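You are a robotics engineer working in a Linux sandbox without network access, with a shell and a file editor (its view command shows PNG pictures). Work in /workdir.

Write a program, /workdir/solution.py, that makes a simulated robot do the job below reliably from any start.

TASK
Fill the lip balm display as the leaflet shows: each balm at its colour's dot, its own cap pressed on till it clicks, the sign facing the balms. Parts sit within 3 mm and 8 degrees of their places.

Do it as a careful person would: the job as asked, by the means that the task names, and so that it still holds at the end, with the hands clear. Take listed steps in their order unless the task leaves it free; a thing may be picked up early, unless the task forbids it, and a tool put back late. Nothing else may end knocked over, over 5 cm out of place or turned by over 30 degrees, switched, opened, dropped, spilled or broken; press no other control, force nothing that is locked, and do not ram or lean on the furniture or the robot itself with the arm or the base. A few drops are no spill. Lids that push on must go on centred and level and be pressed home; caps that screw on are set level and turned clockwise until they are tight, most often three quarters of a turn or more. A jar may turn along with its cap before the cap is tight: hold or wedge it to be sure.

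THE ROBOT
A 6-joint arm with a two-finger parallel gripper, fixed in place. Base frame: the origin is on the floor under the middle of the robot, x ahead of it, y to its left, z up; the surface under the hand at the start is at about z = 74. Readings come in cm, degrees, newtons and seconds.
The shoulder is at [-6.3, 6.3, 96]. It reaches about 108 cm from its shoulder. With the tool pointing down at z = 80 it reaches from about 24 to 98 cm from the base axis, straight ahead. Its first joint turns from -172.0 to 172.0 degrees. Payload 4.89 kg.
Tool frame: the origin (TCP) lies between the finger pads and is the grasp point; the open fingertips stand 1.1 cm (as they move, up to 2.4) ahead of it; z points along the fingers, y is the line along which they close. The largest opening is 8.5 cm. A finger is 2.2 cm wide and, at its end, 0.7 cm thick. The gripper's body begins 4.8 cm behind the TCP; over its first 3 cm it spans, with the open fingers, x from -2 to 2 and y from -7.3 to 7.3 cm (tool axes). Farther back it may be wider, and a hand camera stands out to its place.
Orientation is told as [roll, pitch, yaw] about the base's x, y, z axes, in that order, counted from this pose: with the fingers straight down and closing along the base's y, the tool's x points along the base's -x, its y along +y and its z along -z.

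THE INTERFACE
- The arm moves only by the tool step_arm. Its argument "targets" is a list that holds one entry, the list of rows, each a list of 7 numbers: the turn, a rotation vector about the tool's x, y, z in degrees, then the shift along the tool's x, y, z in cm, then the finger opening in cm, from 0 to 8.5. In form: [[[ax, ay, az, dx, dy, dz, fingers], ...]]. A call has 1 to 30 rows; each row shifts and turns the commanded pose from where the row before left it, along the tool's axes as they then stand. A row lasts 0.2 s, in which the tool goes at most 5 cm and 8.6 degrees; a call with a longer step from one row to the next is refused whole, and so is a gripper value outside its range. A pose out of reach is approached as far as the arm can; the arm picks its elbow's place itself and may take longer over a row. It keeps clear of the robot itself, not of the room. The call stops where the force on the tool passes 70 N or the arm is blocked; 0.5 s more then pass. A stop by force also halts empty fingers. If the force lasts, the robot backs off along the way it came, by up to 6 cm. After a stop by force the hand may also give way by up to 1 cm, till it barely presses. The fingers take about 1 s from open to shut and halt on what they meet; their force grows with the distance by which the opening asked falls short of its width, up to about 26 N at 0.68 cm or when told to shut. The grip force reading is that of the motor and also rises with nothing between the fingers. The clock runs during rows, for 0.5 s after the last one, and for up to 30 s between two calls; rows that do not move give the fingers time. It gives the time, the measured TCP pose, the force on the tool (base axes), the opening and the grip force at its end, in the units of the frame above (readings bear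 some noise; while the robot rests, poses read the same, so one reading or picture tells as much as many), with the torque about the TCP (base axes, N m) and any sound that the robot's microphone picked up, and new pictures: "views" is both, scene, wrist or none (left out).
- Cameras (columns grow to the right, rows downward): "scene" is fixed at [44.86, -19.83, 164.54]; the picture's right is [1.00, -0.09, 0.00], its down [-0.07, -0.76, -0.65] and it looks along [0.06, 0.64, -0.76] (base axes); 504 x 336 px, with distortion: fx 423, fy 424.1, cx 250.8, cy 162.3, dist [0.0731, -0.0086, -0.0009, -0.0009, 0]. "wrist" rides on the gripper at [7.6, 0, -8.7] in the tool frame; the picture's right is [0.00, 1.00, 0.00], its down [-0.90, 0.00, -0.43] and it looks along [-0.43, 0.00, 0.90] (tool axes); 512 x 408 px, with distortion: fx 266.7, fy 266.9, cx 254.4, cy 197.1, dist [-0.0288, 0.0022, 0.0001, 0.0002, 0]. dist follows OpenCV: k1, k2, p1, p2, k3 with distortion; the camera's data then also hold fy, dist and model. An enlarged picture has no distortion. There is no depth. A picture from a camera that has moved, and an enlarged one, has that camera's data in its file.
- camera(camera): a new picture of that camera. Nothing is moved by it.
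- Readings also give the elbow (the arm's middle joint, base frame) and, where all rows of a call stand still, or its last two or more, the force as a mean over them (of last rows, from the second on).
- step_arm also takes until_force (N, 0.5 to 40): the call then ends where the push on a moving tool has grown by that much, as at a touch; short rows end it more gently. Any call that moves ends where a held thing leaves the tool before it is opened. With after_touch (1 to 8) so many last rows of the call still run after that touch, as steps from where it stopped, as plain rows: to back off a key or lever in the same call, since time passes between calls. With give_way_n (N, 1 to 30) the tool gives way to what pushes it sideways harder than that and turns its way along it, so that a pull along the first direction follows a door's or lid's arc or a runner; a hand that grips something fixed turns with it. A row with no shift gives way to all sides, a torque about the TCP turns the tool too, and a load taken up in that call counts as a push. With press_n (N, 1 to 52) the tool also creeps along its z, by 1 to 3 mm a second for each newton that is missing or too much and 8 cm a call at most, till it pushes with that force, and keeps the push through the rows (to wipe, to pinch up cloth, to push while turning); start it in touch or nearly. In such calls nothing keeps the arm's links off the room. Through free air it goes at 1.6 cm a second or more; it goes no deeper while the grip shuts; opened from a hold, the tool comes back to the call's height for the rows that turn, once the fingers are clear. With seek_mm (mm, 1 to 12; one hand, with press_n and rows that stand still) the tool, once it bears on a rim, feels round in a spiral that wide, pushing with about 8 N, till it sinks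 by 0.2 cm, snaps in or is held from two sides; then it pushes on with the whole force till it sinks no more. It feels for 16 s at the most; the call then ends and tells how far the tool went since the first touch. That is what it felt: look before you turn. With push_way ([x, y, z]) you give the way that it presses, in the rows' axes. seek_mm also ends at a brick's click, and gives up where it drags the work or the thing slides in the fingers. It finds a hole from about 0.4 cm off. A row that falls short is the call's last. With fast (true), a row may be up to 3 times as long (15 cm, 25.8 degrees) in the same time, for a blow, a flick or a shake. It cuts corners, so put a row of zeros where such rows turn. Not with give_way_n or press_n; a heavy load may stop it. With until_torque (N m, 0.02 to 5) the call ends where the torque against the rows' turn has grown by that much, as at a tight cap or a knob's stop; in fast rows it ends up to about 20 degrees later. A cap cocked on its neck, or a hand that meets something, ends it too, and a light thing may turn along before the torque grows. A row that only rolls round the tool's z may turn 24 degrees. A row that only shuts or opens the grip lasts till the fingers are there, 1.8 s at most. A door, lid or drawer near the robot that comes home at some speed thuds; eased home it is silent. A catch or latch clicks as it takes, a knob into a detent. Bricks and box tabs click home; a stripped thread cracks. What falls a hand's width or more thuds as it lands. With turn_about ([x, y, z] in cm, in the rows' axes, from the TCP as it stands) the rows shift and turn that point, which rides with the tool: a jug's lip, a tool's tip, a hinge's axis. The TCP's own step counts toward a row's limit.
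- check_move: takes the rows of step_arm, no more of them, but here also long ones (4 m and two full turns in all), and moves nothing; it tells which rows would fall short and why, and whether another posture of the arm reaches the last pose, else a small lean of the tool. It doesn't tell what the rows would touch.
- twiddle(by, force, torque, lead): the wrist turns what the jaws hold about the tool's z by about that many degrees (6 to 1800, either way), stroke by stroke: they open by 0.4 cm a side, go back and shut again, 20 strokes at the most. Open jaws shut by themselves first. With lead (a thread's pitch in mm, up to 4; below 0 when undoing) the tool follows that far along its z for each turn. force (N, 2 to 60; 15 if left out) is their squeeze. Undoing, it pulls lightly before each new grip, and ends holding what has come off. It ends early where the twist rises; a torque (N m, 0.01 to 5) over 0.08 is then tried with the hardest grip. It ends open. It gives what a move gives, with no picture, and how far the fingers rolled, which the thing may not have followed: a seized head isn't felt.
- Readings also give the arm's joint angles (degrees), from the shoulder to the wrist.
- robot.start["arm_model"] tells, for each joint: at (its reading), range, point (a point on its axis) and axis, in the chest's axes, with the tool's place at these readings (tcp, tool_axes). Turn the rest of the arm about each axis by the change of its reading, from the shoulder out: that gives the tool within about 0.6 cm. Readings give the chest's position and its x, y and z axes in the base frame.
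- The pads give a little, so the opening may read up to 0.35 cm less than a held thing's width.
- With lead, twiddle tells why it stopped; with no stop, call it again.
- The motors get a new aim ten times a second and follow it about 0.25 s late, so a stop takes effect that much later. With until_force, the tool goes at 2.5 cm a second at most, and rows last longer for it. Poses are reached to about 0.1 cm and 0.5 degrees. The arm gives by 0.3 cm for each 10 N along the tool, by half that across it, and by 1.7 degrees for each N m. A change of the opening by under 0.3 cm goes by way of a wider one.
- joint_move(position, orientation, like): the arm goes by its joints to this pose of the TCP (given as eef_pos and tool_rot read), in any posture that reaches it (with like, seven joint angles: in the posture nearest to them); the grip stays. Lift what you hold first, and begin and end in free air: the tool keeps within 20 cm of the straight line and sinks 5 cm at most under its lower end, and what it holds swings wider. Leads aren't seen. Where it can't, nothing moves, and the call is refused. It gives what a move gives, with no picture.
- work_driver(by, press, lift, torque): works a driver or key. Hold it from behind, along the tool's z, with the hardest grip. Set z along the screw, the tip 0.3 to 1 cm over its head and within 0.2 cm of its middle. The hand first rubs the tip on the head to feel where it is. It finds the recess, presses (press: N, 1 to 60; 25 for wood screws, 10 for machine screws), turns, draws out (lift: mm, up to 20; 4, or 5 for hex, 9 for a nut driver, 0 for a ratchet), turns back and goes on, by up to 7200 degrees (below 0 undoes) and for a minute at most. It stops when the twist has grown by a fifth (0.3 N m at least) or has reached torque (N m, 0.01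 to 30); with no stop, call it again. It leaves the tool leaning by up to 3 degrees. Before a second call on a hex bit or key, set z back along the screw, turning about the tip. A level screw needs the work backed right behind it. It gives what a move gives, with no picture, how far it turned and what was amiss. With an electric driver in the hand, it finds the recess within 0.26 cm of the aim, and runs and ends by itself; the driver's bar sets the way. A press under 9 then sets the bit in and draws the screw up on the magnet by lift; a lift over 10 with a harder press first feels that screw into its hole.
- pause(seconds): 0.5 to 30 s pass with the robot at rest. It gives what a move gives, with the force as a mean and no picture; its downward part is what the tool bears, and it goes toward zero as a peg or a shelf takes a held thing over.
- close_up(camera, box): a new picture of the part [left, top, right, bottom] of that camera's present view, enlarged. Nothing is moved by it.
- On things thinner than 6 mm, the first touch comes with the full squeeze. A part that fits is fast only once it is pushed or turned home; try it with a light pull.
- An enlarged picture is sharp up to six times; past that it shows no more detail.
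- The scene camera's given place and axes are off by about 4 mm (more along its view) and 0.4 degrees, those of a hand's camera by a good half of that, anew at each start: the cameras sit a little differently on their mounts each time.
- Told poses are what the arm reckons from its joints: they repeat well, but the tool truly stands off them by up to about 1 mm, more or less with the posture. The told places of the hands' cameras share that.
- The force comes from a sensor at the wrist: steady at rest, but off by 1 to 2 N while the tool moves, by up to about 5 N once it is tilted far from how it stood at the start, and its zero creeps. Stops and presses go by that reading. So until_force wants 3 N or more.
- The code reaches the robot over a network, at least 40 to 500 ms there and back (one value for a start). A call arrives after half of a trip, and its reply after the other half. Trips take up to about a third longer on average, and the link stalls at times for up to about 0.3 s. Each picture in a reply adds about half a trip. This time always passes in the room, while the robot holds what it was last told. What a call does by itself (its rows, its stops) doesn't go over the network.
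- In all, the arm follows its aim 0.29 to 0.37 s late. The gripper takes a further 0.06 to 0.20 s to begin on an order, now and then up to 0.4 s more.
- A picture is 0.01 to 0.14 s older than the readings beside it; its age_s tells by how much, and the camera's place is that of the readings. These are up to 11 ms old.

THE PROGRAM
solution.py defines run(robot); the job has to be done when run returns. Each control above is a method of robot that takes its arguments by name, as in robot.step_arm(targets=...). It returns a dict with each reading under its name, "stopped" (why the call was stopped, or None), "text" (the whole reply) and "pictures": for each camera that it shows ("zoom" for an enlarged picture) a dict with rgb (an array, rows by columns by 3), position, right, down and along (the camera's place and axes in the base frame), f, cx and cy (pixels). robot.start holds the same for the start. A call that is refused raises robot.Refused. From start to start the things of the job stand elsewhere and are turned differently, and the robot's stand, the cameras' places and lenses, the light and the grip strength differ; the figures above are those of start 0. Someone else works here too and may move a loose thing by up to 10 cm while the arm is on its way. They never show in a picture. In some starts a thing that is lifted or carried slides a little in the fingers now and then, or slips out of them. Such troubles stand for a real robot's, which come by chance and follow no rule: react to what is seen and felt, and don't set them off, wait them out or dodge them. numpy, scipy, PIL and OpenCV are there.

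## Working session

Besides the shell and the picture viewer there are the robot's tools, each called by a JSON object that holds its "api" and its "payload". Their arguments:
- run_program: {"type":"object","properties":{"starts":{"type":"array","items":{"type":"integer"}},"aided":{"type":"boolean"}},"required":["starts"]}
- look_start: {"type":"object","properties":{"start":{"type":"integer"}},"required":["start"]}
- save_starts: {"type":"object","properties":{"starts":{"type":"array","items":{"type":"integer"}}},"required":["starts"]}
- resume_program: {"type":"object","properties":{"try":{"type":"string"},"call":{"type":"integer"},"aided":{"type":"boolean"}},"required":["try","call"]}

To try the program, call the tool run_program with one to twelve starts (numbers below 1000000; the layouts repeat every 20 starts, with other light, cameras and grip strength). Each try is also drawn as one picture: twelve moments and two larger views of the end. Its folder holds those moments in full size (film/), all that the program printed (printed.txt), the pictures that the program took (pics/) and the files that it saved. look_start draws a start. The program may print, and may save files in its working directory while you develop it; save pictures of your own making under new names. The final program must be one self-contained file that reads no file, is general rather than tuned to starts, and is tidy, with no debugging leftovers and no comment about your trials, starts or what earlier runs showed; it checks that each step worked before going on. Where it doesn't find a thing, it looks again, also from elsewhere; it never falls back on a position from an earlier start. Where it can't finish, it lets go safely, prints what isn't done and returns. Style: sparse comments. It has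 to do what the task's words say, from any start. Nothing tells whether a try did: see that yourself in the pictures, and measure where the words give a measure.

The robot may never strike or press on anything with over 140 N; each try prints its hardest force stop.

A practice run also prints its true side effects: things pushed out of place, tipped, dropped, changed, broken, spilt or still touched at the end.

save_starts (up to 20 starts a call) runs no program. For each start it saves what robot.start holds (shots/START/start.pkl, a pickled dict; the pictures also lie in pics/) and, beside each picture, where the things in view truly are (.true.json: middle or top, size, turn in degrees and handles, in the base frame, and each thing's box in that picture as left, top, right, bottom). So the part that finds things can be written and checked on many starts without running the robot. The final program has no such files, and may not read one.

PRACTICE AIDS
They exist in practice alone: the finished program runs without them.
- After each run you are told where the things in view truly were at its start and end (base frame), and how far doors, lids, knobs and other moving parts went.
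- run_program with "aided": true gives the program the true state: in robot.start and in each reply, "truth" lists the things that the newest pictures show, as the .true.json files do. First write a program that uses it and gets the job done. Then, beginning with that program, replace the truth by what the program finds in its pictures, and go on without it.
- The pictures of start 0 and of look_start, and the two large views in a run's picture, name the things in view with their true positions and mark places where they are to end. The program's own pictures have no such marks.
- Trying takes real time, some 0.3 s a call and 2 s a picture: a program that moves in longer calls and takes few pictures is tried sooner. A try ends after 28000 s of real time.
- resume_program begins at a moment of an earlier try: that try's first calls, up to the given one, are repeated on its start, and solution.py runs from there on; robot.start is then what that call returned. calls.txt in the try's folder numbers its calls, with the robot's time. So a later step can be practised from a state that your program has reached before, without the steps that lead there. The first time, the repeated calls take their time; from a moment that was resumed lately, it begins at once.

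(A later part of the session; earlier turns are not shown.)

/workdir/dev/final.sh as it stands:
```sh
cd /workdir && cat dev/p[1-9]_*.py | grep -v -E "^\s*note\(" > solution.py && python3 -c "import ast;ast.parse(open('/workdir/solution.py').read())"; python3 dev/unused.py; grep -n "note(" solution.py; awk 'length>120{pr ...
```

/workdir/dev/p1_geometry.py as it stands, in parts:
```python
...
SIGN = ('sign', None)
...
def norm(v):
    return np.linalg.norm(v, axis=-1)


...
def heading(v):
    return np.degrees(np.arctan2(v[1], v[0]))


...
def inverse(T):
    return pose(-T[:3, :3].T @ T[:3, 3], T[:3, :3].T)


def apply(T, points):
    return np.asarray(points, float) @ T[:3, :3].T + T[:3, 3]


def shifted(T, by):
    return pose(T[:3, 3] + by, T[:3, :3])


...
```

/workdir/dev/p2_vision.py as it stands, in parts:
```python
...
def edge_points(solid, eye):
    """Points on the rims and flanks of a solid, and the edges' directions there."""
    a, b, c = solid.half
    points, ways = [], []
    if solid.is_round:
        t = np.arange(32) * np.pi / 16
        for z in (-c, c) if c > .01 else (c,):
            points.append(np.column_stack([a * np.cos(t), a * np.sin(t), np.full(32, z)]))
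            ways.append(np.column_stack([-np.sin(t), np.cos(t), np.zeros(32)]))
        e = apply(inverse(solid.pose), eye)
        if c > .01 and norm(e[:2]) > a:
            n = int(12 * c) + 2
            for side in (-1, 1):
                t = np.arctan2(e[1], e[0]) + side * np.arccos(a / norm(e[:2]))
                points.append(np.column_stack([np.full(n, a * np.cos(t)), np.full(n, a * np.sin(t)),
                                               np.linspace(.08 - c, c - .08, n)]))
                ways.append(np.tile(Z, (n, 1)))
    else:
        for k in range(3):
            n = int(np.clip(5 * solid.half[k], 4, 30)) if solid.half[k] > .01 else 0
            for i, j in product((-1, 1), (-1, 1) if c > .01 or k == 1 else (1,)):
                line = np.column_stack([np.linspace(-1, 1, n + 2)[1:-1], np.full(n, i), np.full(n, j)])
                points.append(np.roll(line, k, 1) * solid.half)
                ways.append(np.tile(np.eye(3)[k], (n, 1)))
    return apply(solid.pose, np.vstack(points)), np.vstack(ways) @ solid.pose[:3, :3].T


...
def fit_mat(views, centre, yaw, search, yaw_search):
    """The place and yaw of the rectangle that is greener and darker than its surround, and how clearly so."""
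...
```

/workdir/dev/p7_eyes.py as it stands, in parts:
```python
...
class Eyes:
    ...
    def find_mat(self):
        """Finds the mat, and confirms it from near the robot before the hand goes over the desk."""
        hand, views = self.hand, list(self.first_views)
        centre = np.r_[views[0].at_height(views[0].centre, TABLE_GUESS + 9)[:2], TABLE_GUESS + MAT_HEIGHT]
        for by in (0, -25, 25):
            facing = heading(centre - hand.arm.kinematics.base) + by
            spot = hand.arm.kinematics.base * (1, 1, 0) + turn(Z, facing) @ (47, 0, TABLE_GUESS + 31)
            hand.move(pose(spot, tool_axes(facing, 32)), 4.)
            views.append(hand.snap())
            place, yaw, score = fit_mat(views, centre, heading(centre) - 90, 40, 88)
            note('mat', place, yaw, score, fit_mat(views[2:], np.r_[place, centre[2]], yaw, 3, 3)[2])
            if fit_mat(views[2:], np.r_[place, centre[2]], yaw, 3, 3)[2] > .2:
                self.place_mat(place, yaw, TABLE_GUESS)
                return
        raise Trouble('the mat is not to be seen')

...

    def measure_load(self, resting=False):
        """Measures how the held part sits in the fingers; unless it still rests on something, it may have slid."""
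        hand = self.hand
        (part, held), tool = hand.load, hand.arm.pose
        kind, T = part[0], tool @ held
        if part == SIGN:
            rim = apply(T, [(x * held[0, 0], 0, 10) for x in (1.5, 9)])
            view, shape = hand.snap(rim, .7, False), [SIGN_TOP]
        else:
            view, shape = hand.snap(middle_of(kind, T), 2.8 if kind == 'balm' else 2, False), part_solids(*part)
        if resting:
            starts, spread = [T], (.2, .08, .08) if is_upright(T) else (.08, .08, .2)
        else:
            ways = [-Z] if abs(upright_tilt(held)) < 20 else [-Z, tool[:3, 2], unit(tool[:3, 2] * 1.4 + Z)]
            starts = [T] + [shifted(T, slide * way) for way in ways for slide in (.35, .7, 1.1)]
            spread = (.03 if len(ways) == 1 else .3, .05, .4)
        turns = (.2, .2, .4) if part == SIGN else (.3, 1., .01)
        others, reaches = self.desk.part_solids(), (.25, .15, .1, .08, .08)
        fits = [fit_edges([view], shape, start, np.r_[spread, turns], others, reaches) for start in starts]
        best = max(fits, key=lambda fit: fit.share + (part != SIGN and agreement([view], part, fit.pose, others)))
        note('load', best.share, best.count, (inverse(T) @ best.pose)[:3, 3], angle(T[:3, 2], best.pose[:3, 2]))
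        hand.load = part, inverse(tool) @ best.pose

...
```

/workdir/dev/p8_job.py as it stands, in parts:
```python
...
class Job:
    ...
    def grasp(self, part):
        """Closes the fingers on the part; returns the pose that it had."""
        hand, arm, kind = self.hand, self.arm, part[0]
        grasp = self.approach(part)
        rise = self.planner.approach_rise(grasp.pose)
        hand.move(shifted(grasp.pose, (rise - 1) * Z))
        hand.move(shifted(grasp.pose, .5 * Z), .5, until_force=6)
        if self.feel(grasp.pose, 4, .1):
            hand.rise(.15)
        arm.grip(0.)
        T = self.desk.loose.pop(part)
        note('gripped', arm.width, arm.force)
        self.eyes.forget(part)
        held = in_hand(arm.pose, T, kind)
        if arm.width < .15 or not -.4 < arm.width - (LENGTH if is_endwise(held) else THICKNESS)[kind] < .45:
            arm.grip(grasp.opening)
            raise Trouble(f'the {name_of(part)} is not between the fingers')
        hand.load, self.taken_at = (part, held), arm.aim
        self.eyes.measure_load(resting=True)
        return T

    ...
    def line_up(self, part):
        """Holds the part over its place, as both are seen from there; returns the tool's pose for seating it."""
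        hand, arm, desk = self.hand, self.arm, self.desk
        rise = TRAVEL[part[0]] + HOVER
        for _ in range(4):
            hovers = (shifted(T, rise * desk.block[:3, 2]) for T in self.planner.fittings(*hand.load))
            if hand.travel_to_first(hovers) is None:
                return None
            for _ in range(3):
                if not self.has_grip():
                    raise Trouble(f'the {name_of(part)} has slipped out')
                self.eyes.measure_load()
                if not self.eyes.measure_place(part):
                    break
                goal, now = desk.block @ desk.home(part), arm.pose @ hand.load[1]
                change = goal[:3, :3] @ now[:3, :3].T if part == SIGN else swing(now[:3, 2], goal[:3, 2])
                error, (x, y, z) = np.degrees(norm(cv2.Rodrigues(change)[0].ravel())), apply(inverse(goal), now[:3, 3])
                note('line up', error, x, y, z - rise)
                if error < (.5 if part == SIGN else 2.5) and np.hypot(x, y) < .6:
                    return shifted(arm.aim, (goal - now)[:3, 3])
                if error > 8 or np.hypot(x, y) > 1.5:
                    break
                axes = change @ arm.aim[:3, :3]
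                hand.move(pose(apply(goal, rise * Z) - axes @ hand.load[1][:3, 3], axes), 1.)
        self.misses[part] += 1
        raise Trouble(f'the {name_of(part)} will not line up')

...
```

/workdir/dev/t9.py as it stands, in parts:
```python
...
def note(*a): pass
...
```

```bash
cd /workdir/dev; python3 - <<'E'
def sub(f,a,b):
    s=open(f).read(); assert s.count(a)==1,(f,a,s.count(a)); open(f,'w').write(s.replace(a,b))
sub('p2_vision.py',"    a, b, c = solid.half\n","    a, _, c = solid.half\n")
sub('p7_eyes.py',"place, yaw, score = fit_mat(views, centre, heading(centre) - 90, 40, 88)","place, yaw, _ = fit_mat(views, centre, heading(centre) - 90, 40, 88)")
sub('p7_eyes.py',"note('mat', place, yaw, score, fit_mat(views[2:], np.r_[place, centre[2]], yaw, 3, 3)[2])","note('mat', place, yaw)")
sub('p7_eyes.py',"def measure_load(self, resting=False):","def measure_load(self, supported=False):")
sub('p7_eyes.py',"        if resting:\n","        if supported:\n")
sub('p8_job.py',"measure_load(resting=True)","measure_load(supported=True)")
sub('p8_job.py',"""                error, (x, y, z) = np.degrees(norm(cv2.Rodrigues(change)[0].ravel())), apply(inverse(goal), now[:3, 3])
                note('line up', error, x, y, z - rise)
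                if error < (.5 if part == SIGN else 2.5) and np.hypot(x, y) < .6:
                    return shifted(arm.aim, (goal - now)[:3, 3])
                if error > 8 or np.hypot(x, y) > 1.5:
""","""                skew = np.degrees(Rotation.from_matrix(change).magnitude())
                aside = norm(apply(inverse(goal), now[:3, 3])[:2])
                note('line up', skew, apply(inverse(goal), now[:3, 3]) - rise * Z)
                if skew < (.5 if part == SIGN else 2.5) and aside < .6:
                    return shifted(arm.aim, (goal - now)[:3, 3])
                if skew > 8 or aside > 1.5:
""")
E
sed -i "/shadows/d" unused.py; sh final.sh
```

```text
unused def run
 1825 10837 87511 solution.py
```

{"api": "run_program", "payload": {"starts": [60,61,62,63,66,67,68,70,72,73,74,79]}}

```text
start 60: the program ran to its end; ended at 828 s after 432 calls; force stops 0; side effects: none; picture: runs/015_start60/film.png
truly, at the start (base frame, cm): marble display block middle [53.5, 41.7, 76.0], turned 58.0 degrees; red lip balm middle [29.5, 89.2, 74.8], turned -134.0 degrees; orange lip balm middle [25.3, 81.7, 77.2], turned 132.0 degrees; yellow lip balm middle [46.0, 72.1, 77.8], turned 127.0 degrees; green lip balm middle [37.2, 54.9, 77.2], turned 136.0 degrees; blue lip balm middle [39.8, 70.6, 77.8], turned -108.0 degrees; purple lip balm middle [26.7, 75.4, 77.8], turned 96.0 degrees; header sign middle [78.5, 37.9, 79.6], turned -45.0 degrees; red balm cap middle [66.5, 34.9, 75.6], turned -45.0 degrees; orange balm cap middle [71.5, 23.6, 74.9], turned 135.0 degrees; yellow balm cap middle [69.6, 29.8, 75.6], turned 152.0 degrees; green balm cap middle [89.8, 27.1, 75.0], turned -7.0 degrees; blue balm cap middle [59.2, 33.9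, 75.0], turned -134.0 degrees; purple balm cap middle [76.7, 32.4, 75.6], turned -45.0 degrees
truly, at the end (base frame, cm): marble display block middle [53.5, 41.7, 76.0], turned 57.0 degrees; red lip balm middle [48.6, 32.7, 78.5], turned -128.0 degrees; orange lip balm middle [50.9, 36.2, 78.7], turned 129.0 degrees; yellow lip balm middle [53.0, 39.4, 78.9], turned 124.0 degrees; green lip balm middle [55.2, 42.8, 79.0], turned 134.0 degrees; blue lip balm middle [57.3, 46.2, 79.2], turned -110.0 degrees; purple lip balm middle [59.5, 49.7, 79.3], turned 94.0 degrees; header sign middle [50.9, 43.2, 80.7], turned 57.0 degrees; red balm cap middle [48.6, 32.7, 81.2], turned -48.0 degrees; orange balm cap middle [50.9, 36.1, 81.4], turned 147.0 degrees; yellow balm cap middle [52.9, 39.4, 81.6], turned 150.0 degrees; green balm cap middle [55.1, 42.7, 81.7], turned 22.0 degrees; blue balm cap middle [57.2, 46.1, 81.9], turned -137.0 degrees; purple balm cap middle [59.4, 49.6, 82.1], turned -47.0 degrees; lip balm kit board middle [56.9, 53.8, 75.8], turned -45.0 degrees; lip balm leaflet middle [66.9, 63.8, 89.0], turned -45.0 degrees
setback: the orange cap is not between the fingers
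the display is filled

start 61: the program ran to its end; ended at 690 s after 340 calls; force stops 0; side effects: none; picture: runs/015_start61/film.png
truly, at the start (base frame, cm): marble display block middle [40.2, 41.3, 76.0], turned 167.0 degrees; red lip balm middle [23.2, 75.2, 77.8], turned 37.0 degrees; orange lip balm middle [16.0, 73.3, 77.2], turned 17.0 degrees; yellow lip balm middle [41.4, 63.9, 77.8], turned 31.0 degrees; green lip balm middle [28.4, 59.8, 77.8], turned 141.0 degrees; blue lip balm middle [31.0, 72.5, 77.8], turned 46.0 degrees; purple lip balm middle [23.8, 62.1, 77.8], turned -104.0 degrees; header sign middle [71.4, 30.8, 79.6], turned -45.0 degrees; red balm cap middle [61.3, 25.8, 75.6], turned -7.0 degrees; orange balm cap middle [59.8, 6.9, 75.0], turned -37.0 degrees; yellow balm cap middle [63.2, 22.5, 75.6], turned -157.0 degrees; green balm cap middle [76.2, 12.6, 75.0], turned -78.0 degrees; blue balm cap middle [48.8, 24.6, 75.0], turned -100.0 degrees; purple balm cap middle [65.8, 19.1, 75.6], turned -61.0 degrees
truly, at the end (base frame, cm): marble display block middle [40.2, 41.3, 76.0], turned 167.0 degrees; red lip balm middle [50.0, 39.7, 79.2], turned 38.0 degrees; orange lip balm middle [46.1, 40.6, 79.1], turned -41.0 degrees; yellow lip balm middle [42.2, 41.5, 79.0], turned -27.0 degrees; green lip balm middle [38.3, 42.4, 78.9], turned 158.0 degrees; blue lip balm middle [34.5, 43.4, 78.8], turned 18.0 degrees; purple lip balm middle [30.6, 44.3, 78.7], turned -147.0 degrees; header sign middle [39.3, 38.1, 80.6], turned 167.0 degrees; red balm cap middle [49.9, 39.6, 81.9], turned -6.0 degrees; orange balm cap middle [46.0, 40.5, 81.8], turned -35.0 degrees; yellow balm cap middle [42.1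, 41.4, 81.7], turned -156.0 degrees; green balm cap middle [38.2, 42.3, 81.6], turned -76.0 degrees; blue balm cap middle [34.4, 43.3, 81.5], turned -99.0 degrees; purple balm cap middle [30.5, 44.2, 81.4], turned -59.0 degrees; lip balm kit board middle [49.9, 46.7, 75.8], turned -45.0 degrees; lip balm leaflet middle [58.9, 58.5, 89.0], turned -45.0 degrees
the display is filled

start 62: the program ran to its end; ended at 849 s after 386 calls; force stops 0; side effects: none; picture: runs/015_start62/film.png
truly, at the start (base frame, cm): marble display block middle [53.5, 43.9, 76.1], turned -114.0 degrees; red lip balm middle [47.3, 74.3, 77.8], turned 118.0 degrees; orange lip balm middle [29.9, 70.6, 77.8], turned 29.0 degrees; yellow lip balm middle [55.5, 62.7, 77.8], turned -121.0 degrees; green lip balm middle [47.7, 53.5, 77.8], turned 136.0 degrees; blue lip balm middle [49.5, 70.9, 77.8], turned 26.0 degrees; purple lip balm middle [39.5, 62.2, 77.8], turned 26.0 degrees; header sign middle [82.0, 34.4, 79.6], turned -45.0 degrees; red balm cap middle [66.1, 29.8, 75.0], turned 99.0 degrees; orange balm cap middle [76.8, 19.4, 75.0], turned 127.0 degrees; yellow balm cap middle [62.0, 18.5, 75.0], turned -54.0 degrees; green balm cap middle [90.9, 21.4, 74.9], turned 44.0 degrees; blue balm cap middle [68.6, 33.1, 75.6], turned 118.0 degrees; purple balm cap middle [82.1, 27.9, 75.6], turned -147.0 degrees
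truly, at the end (base frame, cm): marble display block middle [53.4, 43.8, 76.1], turned -113.0 degrees; red lip balm middle [56.5, 53.2, 79.4], turned 123.0 degrees; orange lip balm middle [54.9, 49.6, 79.2], turned 20.0 degrees; yellow lip balm middle [53.4, 46.0, 79.1], turned -116.0 degrees; green lip balm middle [51.7, 42.2, 78.9], turned 126.0 degrees; blue lip balm middle [50.2, 38.5, 78.7], turned 19.0 degrees; purple lip balm middle [48.5, 34.9, 78.5], turned 17.0 degrees; header sign middle [55.8, 42.6, 80.8], turned -114.0 degrees; red balm cap middle [56.4, 53.1, 82.1], turned 104.0 degrees; orange balm cap middle [54.9, 49.5, 81.9], turned 133.0 degrees; yellow balm cap middle [53.3, 45.9, 81.8], turned -48.0 degrees; green balm cap middle [51.6, 42.1, 81.6], turned 25.0 degrees; blue balm cap middle [50.1, 38.4, 81.4], turned 123.0 degrees; purple balm cap middle [48.5, 34.8, 81.3], turned -141.0 degrees; lip balm kit board middle [60.5, 50.3, 75.8], turned -45.0 degrees; lip balm leaflet middle [70.5, 60.3, 89.0], turned -45.0 degrees
the display is filled

start 63: the program ran to its end; ended at 925 s after 421 calls; force stops 0; side effects: none; picture: runs/015_start63/film.png
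truly, at the start (base frame, cm): marble display block middle [60.7, 45.0, 76.1], turned 34.0 degrees; red lip balm middle [40.0, 81.4, 77.8], turned -45.0 degrees; orange lip balm middle [32.1, 83.5, 77.8], turned 18.0 degrees; yellow lip balm middle [55.6, 68.7, 77.8], turned -152.0 degrees; green lip balm middle [40.7, 59.8, 74.8], turned -45.0 degrees; blue lip balm middle [49.8, 78.5, 77.8], turned 57.0 degrees; purple lip balm middle [36.9, 66.3, 77.2], turned -43.0 degrees; header sign middle [82.0, 41.4, 79.6], turned -45.0 degrees; red balm cap middle [77.7, 42.2, 75.6], turned -127.0 degrees; orange balm cap middle [77.5, 25.9, 74.9], turned -47.0 degrees; yellow balm cap middle [76.9, 38.3, 75.6], turned -44.0 degrees; green balm cap middle [83.2, 21.2, 75.0], turned 12.0 degrees; blue balm cap middle [65.0, 37.1, 74.9], turned -45.0 degrees; purple balm cap middle [64.8, 27.1, 75.0], turned -42.0 degrees
truly, at the end (base frame, cm): marble display block middle [60.7, 45.0, 76.1], turned 34.0 degrees; red lip balm middle [52.9, 38.8, 79.0], turned -43.0 degrees; orange lip balm middle [56.2, 41.0, 79.0], turned 22.0 degrees; yellow lip balm middle [59.5, 43.2, 79.0], turned -147.0 degrees; green lip balm middle [62.8, 45.4, 79.0], turned -60.0 degrees; blue lip balm middle [66.2, 47.6, 79.0], turned 61.0 degrees; purple lip balm middle [69.5, 49.8, 79.0], turned -39.0 degrees; header sign middle [83.8, 42.6, 77.3], turned -39.0 degrees; red balm cap middle [52.9, 38.8, 81.7], turned -124.0 degrees; orange balm cap middle [56.2, 41.0, 81.7], turned -7.0 degrees; yellow balm cap middle [59.5, 43.2, 81.7], turned -37.0 degrees; green balm cap middle [62.8, 45.4, 81.7], turned 16.0 degrees; blue balm cap middle [66.2, 47.6, 81.7], turned -68.0 degrees;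 purple balm cap middle [69.5, 49.8, 81.7], turned -39.0 degrees; lip balm leaflet middle [70.5, 67.4, 89.0], turned -45.0 degrees; lip balm kit board middle [60.5, 57.3, 75.8], turned -45.0 degrees
setback: stopped in row 9: the held thing left the tool
setback: the sign is not to be seen
setback: the sign is not to be seen
setback: the sign is not to be seen
not done: sign

start 66: the program ran to its end; ended at 705 s after 357 calls; force stops 0; side effects: none; picture: runs/015_start66/film.png
truly, at the start (base frame, cm): marble display block middle [39.8, 32.7, 75.5], turned 124.0 degrees; red lip balm middle [37.3, 66.3, 77.8], turned -12.0 degrees; orange lip balm middle [22.4, 66.3, 74.8], turned -135.0 degrees; yellow lip balm middle [45.0, 61.3, 77.8], turned 42.0 degrees; green lip balm middle [33.2, 53.2, 77.8], turned 110.0 degrees; blue lip balm middle [42.6, 65.1, 77.8], turned 171.0 degrees; purple lip balm middle [32.8, 63.5, 77.8], turned 159.0 degrees; header sign middle [78.5, 23.8, 79.6], turned -45.0 degrees; red balm cap middle [56.0, 14.7, 75.0], turned -24.0 degrees; orange balm cap middle [76.9, 12.6, 75.6], turned -45.0 degrees; yellow balm cap middle [70.4, 16.0, 75.6], turned 40.0 degrees; green balm cap middle [64.1, 11.8, 75.0], turned 29.0 degrees; blue balm cap middle [62.6, 24.1, 75.6], turned 61.0 degrees; purple balm cap middle [70.2, 10.1, 75.0], turned -145.0 degrees; lip balm leaflet middle [66.9, 49.7, 89.0], turned -45.0 degrees; lip balm kit board middle [56.9, 39.7, 75.8], turned -45.0 degrees
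truly, at the end (base frame, cm): marble display block middle [39.8, 32.7, 75.5], turned 124.0 degrees; red lip balm middle [46.0, 24.8, 78.4], turned -8.0 degrees; orange lip balm middle [43.8, 28.1, 78.4], turned -112.0 degrees; yellow lip balm middle [41.5, 31.4, 78.4], turned 46.0 degrees; green lip balm middle [39.3, 34.8, 78.4], turned 129.0 degrees; blue lip balm middle [37.0, 38.1, 78.4], turned 159.0 degrees; purple lip balm middle [34.8, 41.4, 78.4], turned 178.0 degrees; header sign middle [37.4, 31.1, 80.2], turned 124.0 degrees; red balm cap middle [46.0, 24.8, 81.1], turned -35.0 degrees; orange balm cap middle [43.8, 28.1, 81.1], turned -71.0 degrees; yellow balm cap middle [41.5, 31.4, 81.1], turned 13.0 degrees; green balm cap middle [39.3, 34.8, 81.1], turned 2.0 degrees; blue balm cap middle [37.0, 38.1, 81.1], turned 35.0 degrees; purple balm cap middle [34.8, 41.4, 81.1], turned -172.0 degrees; lip balm kit board middle [56.9, 39.7, 75.8], turned -45.0 degrees; lip balm leaflet middle [66.9, 49.7, 89.0], turned -45.0 degrees
the display is filled

start 67: the program ran to its end; ended at 789 s after 359 calls; force stops 0; side effects: none; picture: runs/015_start67/film.png
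truly, at the start (base frame, cm): marble display block middle [58.4, 41.6, 76.1], turned 49.0 degrees; red lip balm middle [40.0, 74.3, 77.8], turned -45.0 degrees; orange lip balm middle [33.8, 60.1, 77.2], turned 159.0 degrees; yellow lip balm middle [54.3, 65.3, 77.8], turned -79.0 degrees; green lip balm middle [42.2, 53.4, 77.2], turned -73.0 degrees; blue lip balm middle [44.9, 69.4, 77.8], turned -45.0 degrees; purple lip balm middle [40.7, 60.0, 77.8], turned -164.0 degrees; header sign middle [82.0, 34.4, 79.6], turned -45.0 degrees; red balm cap middle [67.2, 31.8, 75.6], turned 42.0 degrees; orange balm cap middle [82.5, 25.5, 75.6], turned -153.0 degrees; yellow balm cap middle [69.5, 26.0, 74.9], turned 131.0 degrees; green balm cap middle [85.1, 12.2, 75.0], turned 121.0 degrees; blue balm cap middle [69.8, 38.4, 75.6], turned -2.0 degrees; purple balm cap middle [64.3, 22.5, 75.0], turned -164.0 degrees
truly, at the end (base frame, cm): marble display block middle [58.4, 41.6, 76.1], turned 49.0 degrees; red lip balm middle [52.5, 33.5, 79.0], turned -41.0 degrees; orange lip balm middle [55.0, 36.5, 79.0], turned 163.0 degrees; yellow lip balm middle [57.8, 39.6, 79.0], turned -75.0 degrees; green lip balm middle [60.4, 42.5, 79.0], turned -69.0 degrees; blue lip balm middle [63.1, 45.6, 79.0], turned -41.0 degrees; purple lip balm middle [65.6, 48.6, 79.0], turned -160.0 degrees; header sign middle [56.2, 43.5, 80.8], turned 49.0 degrees; red balm cap middle [52.5, 33.5, 81.7], turned 46.0 degrees; orange balm cap middle [55.0, 36.5, 81.7], turned -148.0 degrees; yellow balm cap middle [57.8, 39.6, 81.7], turned 165.0 degrees; green balm cap middle [60.4, 42.5, 81.7], turned 125.0 degrees; blue balm cap middle [63.1, 45.6, 81.7], turned 2.0 degrees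; purple balm cap middle [65.6, 48.6, 81.7], turned -160.0 degrees; lip balm leaflet middle [70.5, 60.3, 89.0], turned -45.0 degrees; lip balm kit board middle [60.5, 50.3, 75.8], turned -45.0 degrees
the display is filled

start 68: the program ran to its end; ended at 695 s after 370 calls; force stops 0; side effects: none; picture: runs/015_start68/film.png
truly, at the start (base frame, cm): marble display block middle [66.3, 36.8, 76.1], turned -147.0 degrees; red lip balm middle [43.1, 74.7, 77.8], turned -174.0 degrees; orange lip balm middle [33.5, 62.1, 77.2], turned 5.0 degrees; yellow lip balm middle [59.8, 55.4, 77.8], turned -68.0 degrees; green lip balm middle [47.3, 55.7, 77.8], turned -110.0 degrees; blue lip balm middle [48.1, 61.9, 77.8], turned 131.0 degrees; purple lip balm middle [36.4, 57.0, 74.8], turned 132.0 degrees; header sign middle [89.1, 27.3, 79.6], turned -45.0 degrees; red balm cap middle [75.8, 26.9, 75.6], turned 22.0 degrees; orange balm cap middle [82.8, 13.2, 75.0], turned -77.0 degrees; yellow balm cap middle [76.7, 19.5, 75.0], turned -19.0 degrees; green balm cap middle [79.0, 7.4, 75.0], turned -59.0 degrees; blue balm cap middle [71.6, 25.1, 75.0], turned -21.0 degrees; purple balm cap middle [81.7, 18.0, 75.6], turned 146.0 degrees; lip balm kit board middle [67.5, 43.2, 75.8], turned -45.0 degrees; lip balm leaflet middle [77.5, 53.2, 89.0], turned -45.0 degrees
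truly, at the end (base frame, cm): marble display block middle [66.3, 36.8, 76.1], turned -147.0 degrees; red lip balm middle [74.2, 43.0, 79.0], turned -171.0 degrees; orange lip balm middle [70.8, 40.8, 79.0], turned 8.0 degrees; yellow lip balm middle [67.5, 38.5, 79.0], turned -64.0 degrees; green lip balm middle [64.2, 36.4, 79.0], turned -106.0 degrees; blue lip balm middle [60.8, 34.1, 79.0], turned 134.0 degrees; purple lip balm middle [57.4, 31.9, 79.0], turned 142.0 degrees; header sign middle [67.9, 34.4, 80.8], turned -147.0 degrees; red balm cap middle [74.2, 43.0, 81.7], turned 26.0 degrees; orange balm cap middle [70.8, 40.8, 81.7], turned -74.0 degrees; yellow balm cap middle [67.5, 38.5, 81.7], turned -16.0 degrees; green balm cap middle [64.2, 36.4, 81.7], turned -56.0 degrees; blue balm cap middle [60.8, 34.1, 81.7], turned -17.0 degrees; purple balm cap middle [57.4, 31.9, 81.7], turned 149.0 degrees; lip balm leaflet middle [77.5, 53.2, 89.0], turned -45.0 degrees; lip balm kit board middle [67.5, 43.2, 75.8], turned -45.0 degrees
setback: stopped in row 7: the held thing left the tool
the display is filled

start 70: the program ran to its end; ended at 626 s after 343 calls; force stops 0; side effects: none; picture: runs/015_start70/film.png
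truly, at the start (base frame, cm): marble display block middle [53.0, 49.9, 76.1], turned -45.0 degrees; red lip balm middle [32.9, 74.3, 77.8], turned -45.0 degrees; orange lip balm middle [22.5, 73.8, 77.8], turned 97.0 degrees; yellow lip balm middle [40.6, 70.1, 77.8], turned 154.0 degrees; green lip balm middle [36.6, 59.0, 77.8], turned 79.0 degrees; blue lip balm middle [39.6, 74.2, 77.8], turned -68.0 degrees; purple lip balm middle [31.5, 68.0, 77.8], turned -45.0 degrees; header sign middle [75.0, 34.4, 79.6], turned -45.0 degrees; red balm cap middle [68.0, 33.4, 75.6], turned 68.0 degrees; orange balm cap middle [68.3, 17.7, 75.0], turned -35.0 degrees; yellow balm cap middle [66.4, 27.5, 75.6], turned -130.0 degrees; green balm cap middle [82.0, 18.9, 75.0], turned -110.0 degrees; blue balm cap middle [54.5, 35.1, 75.0], turned 15.0 degrees; purple balm cap middle [70.4, 26.9, 75.6], turned 19.0 degrees; lip balm kit board middle [53.4, 50.3, 75.8], turned -45.0 degrees; lip balm leaflet middle [63.4, 60.3, 89.0], turned -45.0 degrees
truly, at the end (base frame, cm): marble display block middle [53.0, 49.9, 76.1], turned -45.0 degrees; red lip balm middle [45.3, 56.4, 79.0], turned -45.0 degrees; orange lip balm middle [48.1, 53.6, 79.0], turned 127.0 degrees; yellow lip balm middle [51.1, 50.8, 79.0], turned -176.0 degrees; green lip balm middle [53.9, 48.0, 79.0], turned 108.0 degrees; blue lip balm middle [56.8, 45.1, 79.0], turned -38.0 degrees; purple lip balm middle [59.4, 42.3, 79.0], turned -15.0 degrees; header sign middle [55.0, 51.9, 80.8], turned -45.0 degrees; red balm cap middle [45.3, 56.4, 81.7], turned 53.0 degrees; orange balm cap middle [48.1, 53.6, 81.7], turned -49.0 degrees; yellow balm cap middle [51.1, 50.8, 81.7], turned -161.0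 degrees; green balm cap middle [53.9, 48.0, 81.7], turned -110.0 degrees; blue balm cap middle [56.8, 45.1, 81.7], turned 15.0 degrees; purple balm cap middle [59.4, 42.3, 81.7], turned 4.0 degrees; lip balm leaflet middle [63.4, 60.3, 89.0], turned -45.0 degrees; lip balm kit board middle [53.4, 50.3, 75.8], turned -45.0 degrees
the display is filled

start 72: the program ran to its end; ended at 604 s after 338 calls; force stops 0; side effects: none; picture: runs/015_start72/film.png
truly, at the start (base frame, cm): marble display block middle [53.3, 38.3, 76.1], turned -109.0 degrees; red lip balm middle [46.0, 69.5, 77.8], turned 132.0 degrees; orange lip balm middle [34.0, 74.6, 77.2], turned 22.0 degrees; yellow lip balm middle [49.9, 57.3, 77.8], turned -45.0 degrees; green lip balm middle [42.4, 51.4, 77.8], turned 50.0 degrees; blue lip balm middle [44.9, 62.3, 77.8], turned -45.0 degrees; purple lip balm middle [32.9, 55.7, 77.2], turned -170.0 degrees; header sign middle [82.0, 27.3, 79.6], turned -45.0 degrees; red balm cap middle [62.8, 14.5, 75.0], turned 89.0 degrees; orange balm cap middle [88.5, 11.7, 75.0], turned 90.0 degrees; yellow balm cap middle [75.9, 23.3, 75.6], turned -127.0 degrees; green balm cap middle [86.6, 1.0, 75.0], turned 155.0 degrees; blue balm cap middle [68.2, 24.7, 75.6], turned -5.0 degrees; purple balm cap middle [81.2, 20.2, 75.6], turned -177.0 degrees
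truly, at the end (base frame, cm): marble display block middle [53.3, 38.3, 76.1], turned -108.0 degrees; red lip balm middle [55.6, 48.0, 79.0], turned 128.0 degrees; orange lip balm middle [54.3, 44.2, 79.0], turned 19.0 degrees; yellow lip balm middle [53.1, 40.3, 79.0], turned -48.0 degrees; green lip balm middle [51.8, 36.6, 79.0], turned 46.0 degrees; blue lip balm middle [50.7, 32.8, 79.0], turned -48.0 degrees; purple lip balm middle [49.3, 29.0, 79.0], turned -174.0 degrees; header sign middle [56.0, 37.3, 80.8], turned -108.0 degrees; red balm cap middle [55.6, 48.0, 81.7], turned 85.0 degrees; orange balm cap middle [54.3, 44.2, 81.7], turned 56.0 degrees; yellow balm cap middle [53.1, 40.3, 81.7], turned -115.0 degrees; green balm cap middle [51.8, 36.6, 81.7], turned -164.0 degrees; blue balm cap middle [50.7, 32.8, 81.7], turned 7.0 degrees; purple balm cap middle [49.3, 29.0, 81.7], turned -166.0 degrees; lip balm kit board middle [60.4, 43.2, 75.8], turned -45.0 degrees; lip balm leaflet middle [70.5, 53.2, 89.0], turned -45.0 degrees
the display is filled

start 73: the program ran to its end; ended at 628 s after 335 calls; force stops 0; side effects: none; picture: runs/015_start73/film.png
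truly, at the start (base frame, cm): marble display block middle [42.6, 38.2, 76.1], turned -116.0 degrees; red lip balm middle [28.9, 71.2, 77.8], turned 76.0 degrees; orange lip balm middle [16.5, 61.0, 77.8], turned -92.0 degrees; yellow lip balm middle [35.0, 54.5, 77.8], turned -124.0 degrees; green lip balm middle [32.0, 48.6, 77.8], turned -120.0 degrees; blue lip balm middle [35.9, 65.1, 77.8], turned -51.0 degrees; purple lip balm middle [27.9, 57.3, 77.8], turned -45.0 degrees; header sign middle [71.4, 23.8, 79.6], turned -45.0 degrees; red balm cap middle [57.0, 20.2, 75.6], turned 94.0 degrees; orange balm cap middle [53.4, 4.9, 75.0], turned -87.0 degrees; yellow balm cap middle [47.5, 7.5, 75.0], turned 11.0 degrees; green balm cap middle [76.7, 6.9, 75.0], turned 75.0 degrees; blue balm cap middle [43.3, 22.7, 75.0], turned 20.0 degrees; purple balm cap middle [63.9, 13.3, 75.6], turned -79.0 degrees; lip balm leaflet middle [59.9, 49.7, 89.0], turned -45.0 degrees; lip balm kit board middle [49.9, 39.7, 75.8], turned -45.0 degrees
truly, at the end (base frame, cm): marble display block middle [42.6, 38.2, 76.1], turned -116.0 degrees; red lip balm middle [46.3, 47.5, 79.0], turned 80.0 degrees; orange lip balm middle [44.6, 44.0, 79.0], turned -88.0 degrees; yellow lip balm middle [42.8, 40.4, 79.0], turned -121.0 degrees; green lip balm middle [40.9, 36.8, 79.0], turned -117.0 degrees; blue lip balm middle [39.1, 33.2, 79.0], turned -48.0 degrees; purple lip balm middle [37.5, 29.6, 79.0], turned -40.0 degrees; header sign middle [45.0, 36.9, 80.8], turned -116.0 degrees; red balm cap middle [46.3, 47.5, 81.7], turned 96.0 degrees; orange balm cap middle [44.6, 44.0, 81.7], turned -48.0 degrees; yellow balm cap middle [42.8, 40.4, 81.7], turned 14.0 degrees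; green balm cap middle [40.9, 36.8, 81.7], turned 108.0 degrees; blue balm cap middle [39.1, 33.2, 81.7], turned 38.0 degrees; purple balm cap middle [37.5, 29.6, 81.7], turned -76.0 degrees; lip balm kit board middle [49.9, 39.7, 75.8], turned -45.0 degrees; lip balm leaflet middle [59.9, 49.7, 89.0], turned -45.0 degrees
the display is filled

start 74: the program ran to its end; ended at 650 s after 352 calls; force stops 0; side effects: none; picture: runs/015_start74/film.png
truly, at the start (base frame, cm): marble display block middle [44.5, 54.5, 76.1], turned 51.0 degrees; red lip balm middle [32.9, 81.4, 77.8], turned -45.0 degrees; orange lip balm middle [17.7, 75.7, 74.8], turned 134.0 degrees; yellow lip balm middle [47.2, 72.0, 77.8], turned -84.0 degrees; green lip balm middle [36.9, 64.3, 77.8], turned 120.0 degrees; blue lip balm middle [39.2, 81.1, 77.8], turned -121.0 degrees; purple lip balm middle [23.8, 75.1, 77.8], turned 121.0 degrees; header sign middle [75.0, 41.4, 79.6], turned -45.0 degrees; red balm cap middle [61.7, 44.8, 75.6], turned 5.0 degrees; orange balm cap middle [54.6, 24.8, 75.0], turned -120.0 degrees; yellow balm cap middle [53.1, 29.4, 75.0], turned -81.0 degrees; green balm cap middle [75.7, 25.9, 75.6], turned 24.0 degrees; blue balm cap middle [51.2, 45.3, 75.0], turned -96.0 degrees; purple balm cap middle [72.3, 35.6, 75.6], turned -174.0 degrees; lip balm kit board middle [53.4, 57.3, 75.8], turned -45.0 degrees; lip balm leaflet middle [63.4, 67.4, 89.0], turned -45.0 degrees
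truly, at the end (base frame, cm): marble display block middle [44.5, 54.5, 76.1], turned 51.0 degrees; red lip balm middle [38.8, 46.3, 79.0], turned -40.0 degrees; orange lip balm middle [41.4, 49.4, 79.0], turned 92.0 degrees; yellow lip balm middle [44.0, 52.5, 79.0], turned -78.0 degrees; green lip balm middle [46.5, 55.6, 79.0], turned 110.0 degrees; blue lip balm middle [48.9, 58.6, 79.0], turned -115.0 degrees; purple lip balm middle [51.4, 61.8, 79.0], turned 112.0 degrees; header sign middle [42.2, 56.3, 80.8], turned 51.0 degrees; red balm cap middle [38.8, 46.3, 81.7], turned 11.0 degrees; orange balm cap middle [41.4, 49.4, 81.7], turned -114.0 degrees; yellow balm cap middle [44.0, 52.5, 81.7], turned -75.0 degrees; green balm cap middle [46.5, 55.6, 81.7], turned 30.0 degrees; blue balm cap middle [48.9, 58.6, 81.7], turned -91.0 degrees; purple balm cap middle [51.4, 61.8, 81.7], turned -169.0 degrees; lip balm kit board middle [53.4, 57.3, 75.8], turned -45.0 degrees; lip balm leaflet middle [63.4, 67.4, 89.0], turned -45.0 degrees
the display is filled

start 79: the program ran to its end; ended at 616 s after 345 calls; force stops 0; side effects: none; picture: runs/015_start79/film.png
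truly, at the start (base frame, cm): marble display block middle [44.4, 49.1, 76.1], turned 24.0 degrees; red lip balm middle [36.4, 70.8, 77.8], turned -45.0 degrees; orange lip balm middle [30.2, 85.8, 77.2], turned -178.0 degrees; yellow lip balm middle [46.2, 67.7, 77.8], turned 23.0 degrees; green lip balm middle [37.5, 56.9, 77.8], turned 144.0 degrees; blue lip balm middle [41.4, 65.8, 77.8], turned -45.0 degrees; purple lip balm middle [23.7, 56.0, 77.2], turned -155.0 degrees; header sign middle [78.5, 30.8, 79.6], turned -45.0 degrees; red balm cap middle [69.4, 32.5, 75.6], turned 12.0 degrees; orange balm cap middle [76.7, 20.7, 75.6], turned 45.0 degrees; yellow balm cap middle [66.0, 22.8, 75.0], turned 65.0 degrees; green balm cap middle [79.8, 15.2, 75.6], turned -66.0 degrees; blue balm cap middle [59.4, 23.5, 75.0], turned 156.0 degrees; purple balm cap middle [71.1, 17.9, 75.0], turned 51.0 degrees; lip balm kit board middle [56.9, 46.7, 75.8], turned -45.0 degrees; lip balm leaflet middle [66.9, 56.7, 89.0], turned -45.0 degrees
truly, at the end (base frame, cm): marble display block middle [44.4, 49.1, 76.1], turned 24.0 degrees; red lip balm middle [35.7, 44.3, 79.0], turned -51.0 degrees; orange lip balm middle [39.2, 45.8, 79.0], turned 171.0 degrees; yellow lip balm middle [42.9, 47.4, 79.0], turned 17.0 degrees; green lip balm middle [46.5, 49.1, 79.0], turned 138.0 degrees; blue lip balm middle [50.2, 50.8, 79.0], turned -51.0 degrees; purple lip balm middle [53.9, 52.5, 79.0], turned -161.0 degrees; header sign middle [43.3, 51.7, 80.8], turned 25.0 degrees; red balm cap middle [35.7, 44.3, 81.7], turned 25.0 degrees; orange balm cap middle [39.2, 45.8, 81.7], turned 39.0 degrees; yellow balm cap middle [42.9, 47.4, 81.7], turned 59.0 degrees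; green balm cap middle [46.5, 49.1, 81.7], turned -69.0 degrees; blue balm cap middle [50.2, 50.8, 81.7], turned 150.0 degrees; purple balm cap middle [53.9, 52.5, 81.7], turned 46.0 degrees; lip balm kit board middle [56.9, 46.7, 75.8], turned -45.0 degrees; lip balm leaflet middle [66.9, 56.7, 89.0], turned -45.0 degrees
the display is filled
```

View /workdir/runs/015_start63/film.png

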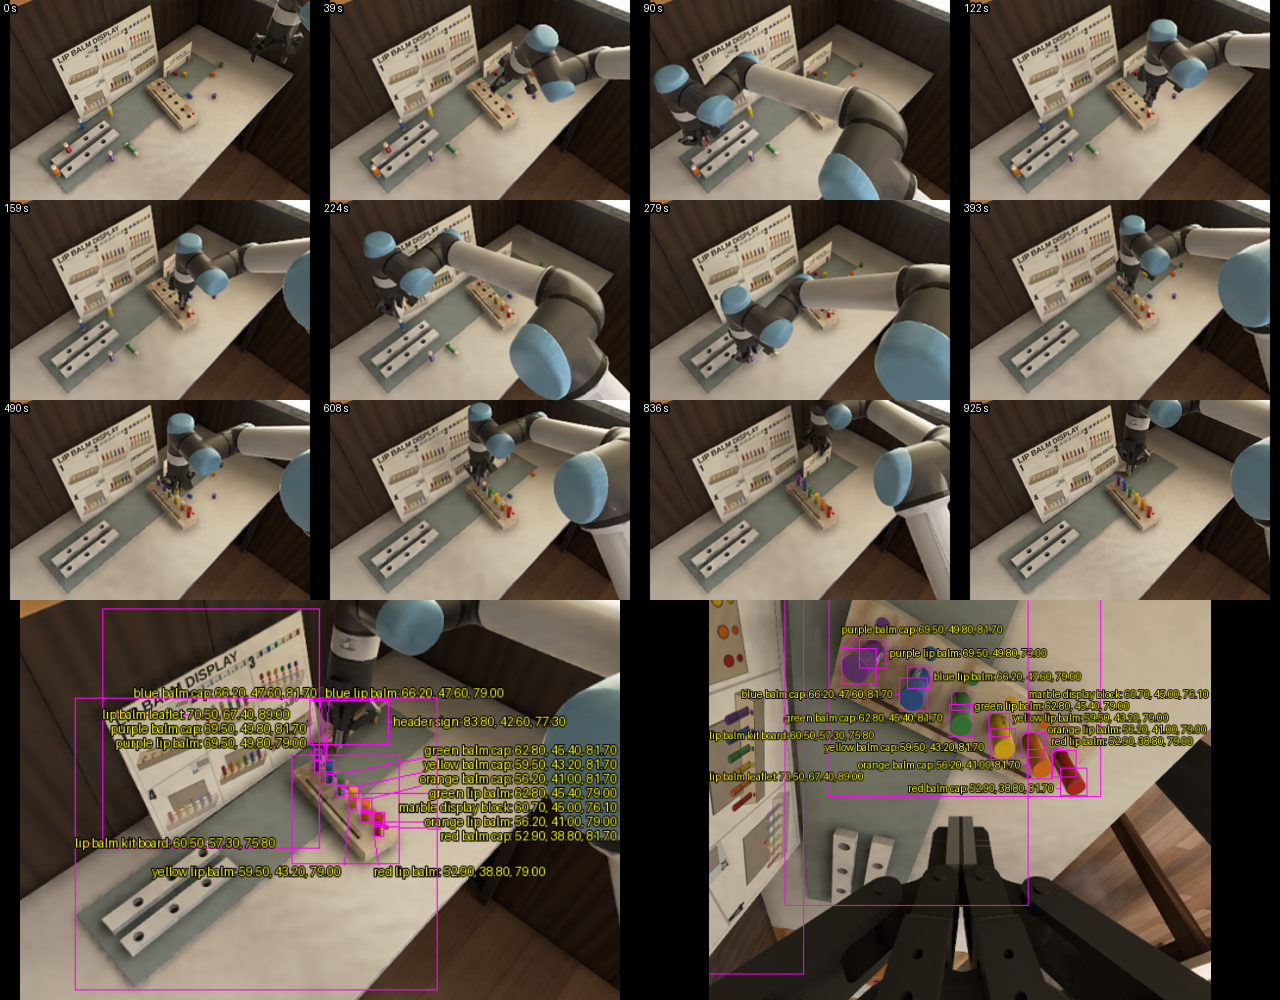

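```bash
cd /workdir; cp solution.py /tmp/final_v1.py; cp solution.py dev/final_v1.txt; ls runs/015_start63 runs/015_start63/film; ls runs/015_start63/pics | tail -50 | tr '\n' ' '; grep -n "left the tool" runs/015_start63/calls.txt | cut -c1-300; tail -75 runs/015_start63/calls.txt | cut -c1-200
```

```text
runs/015_start63:
calls.txt
film
film.png
pics
printed.txt
solution.py

runs/015_start63/film:
00_0s.png
01_39s.png
02_90s.png
03_122s.png
04_159s.png
05_224s.png
06_279s.png
07_393s.png
08_490s.png
09_608s.png
10_836s.png
11_925s.png
380_zoom.json 380_zoom.png 385_zoom.json 385_zoom.png 401_zoom.json 401_zoom.png 406_zoom.json 406_zoom.png 411_zoom.json 411_zoom.png 412_zoom.json 412_zoom.png 413_zoom.json 413_zoom.png 421_zoom.json 421_zoom.png 424_zoom.json 424_zoom.png 426_zoom.json 426_zoom.png 434_zoom.json 434_zoom.png 439_zoom.json 439_zoom.png 441_zoom.json 441_zoom.png 443_zoom.json 443_zoom.png 445_zoom.json 445_zoom.png 448_zoom.json 448_zoom.png 450_zoom.json 450_zoom.png 453_zoom.json 453_zoom.png 455_zoom.json 455_zoom.png 458_zoom.json 458_zoom.png 460_zoom.json 460_zoom.png 462_zoom.json 462_zoom.png 464_zoom.json 464_zoom.png 467_zoom.json 467_zoom.png 469_zoom.json 469_zoom.png 347 762.0 s step_arm
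348 763.6 s step_arm
349 766.2 s step_arm
350 768.2 s step_arm
351 769.8 s step_arm
352 771.3 s step_arm
353 774.5 s step_arm
354 775.9 s step_arm
355 776.4 s close_up
356 778.2 s step_arm
357 782.0 s step_arm
358 784.2 s step_arm
359 786.0 s step_arm
360 786.4 s close_up
361 789.1 s step_arm
362 792.6 s step_arm
363 795.0 s step_arm
364 795.5 s close_up
365 796.2 s close_up
366 797.0 s close_up
367 798.7 s step_arm
368 800.5 s step_arm
369 805.1 s step_arm
370 809.9 s step_arm
371 811.3 s step_arm
372 812.8 s step_arm
373 815.5 s step_arm
374 815.9 s close_up
375 817.5 s step_arm
376 820.2 s step_arm
377 820.6 s close_up
378 824.3 s step_arm
379 824.8 s close_up
380 826.8 s step_arm
381 831.9 s step_arm
382 833.4 s step_arm
383 836.1 s step_arm
384 838.4 s step_arm
385 840.4 s step_arm
386 841.0 s close_up
387 843.7 s step_arm
388 847.7 s step_arm
389 849.1 s step_arm
390 852.6 s step_arm
391 853.0 s close_up
392 856.8 s step_arm
393 857.2 s close_up
394 861.7 s step_arm
395 862.2 s close_up
396 865.9 s step_arm
397 866.4 s close_up
398 869.4 s step_arm
399 875.0 s step_arm
400 875.5 s close_up
401 879.2 s step_arm
402 879.7 s close_up
403 884.3 s step_arm
404 884.8 s close_up
405 888.5 s step_arm
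406 889.0 s close_up
407 891.7 s step_arm
408 897.3 s step_arm
409 897.8 s close_up
410 901.4 s step_arm
411 901.8 s close_up
412 906.1 s step_arm
413 906.6 s close_up
414 910.3 s step_arm
415 910.9 s close_up
416 913.6 s step_arm
417 917.1 s step_arm
418 917.6 s close_up
419 921.5 s step_arm
420 921.9 s close_up
421 924.8 s step_arm
```

```bash
cd /workdir; python3 - <<'E'
import cv2,numpy as np
ims=[cv2.imread(f'runs/015_start63/pics/{n}_zoom.png') for n in (421,424,426,434,439,441)]
ims=[cv2.resize(i,(512,408)) for i in ims]
cv2.imwrite('pics/a.png',np.vstack([np.hstack(ims[:3]),np.hstack(ims[3:])]))
E
```

```text
(no output)
```

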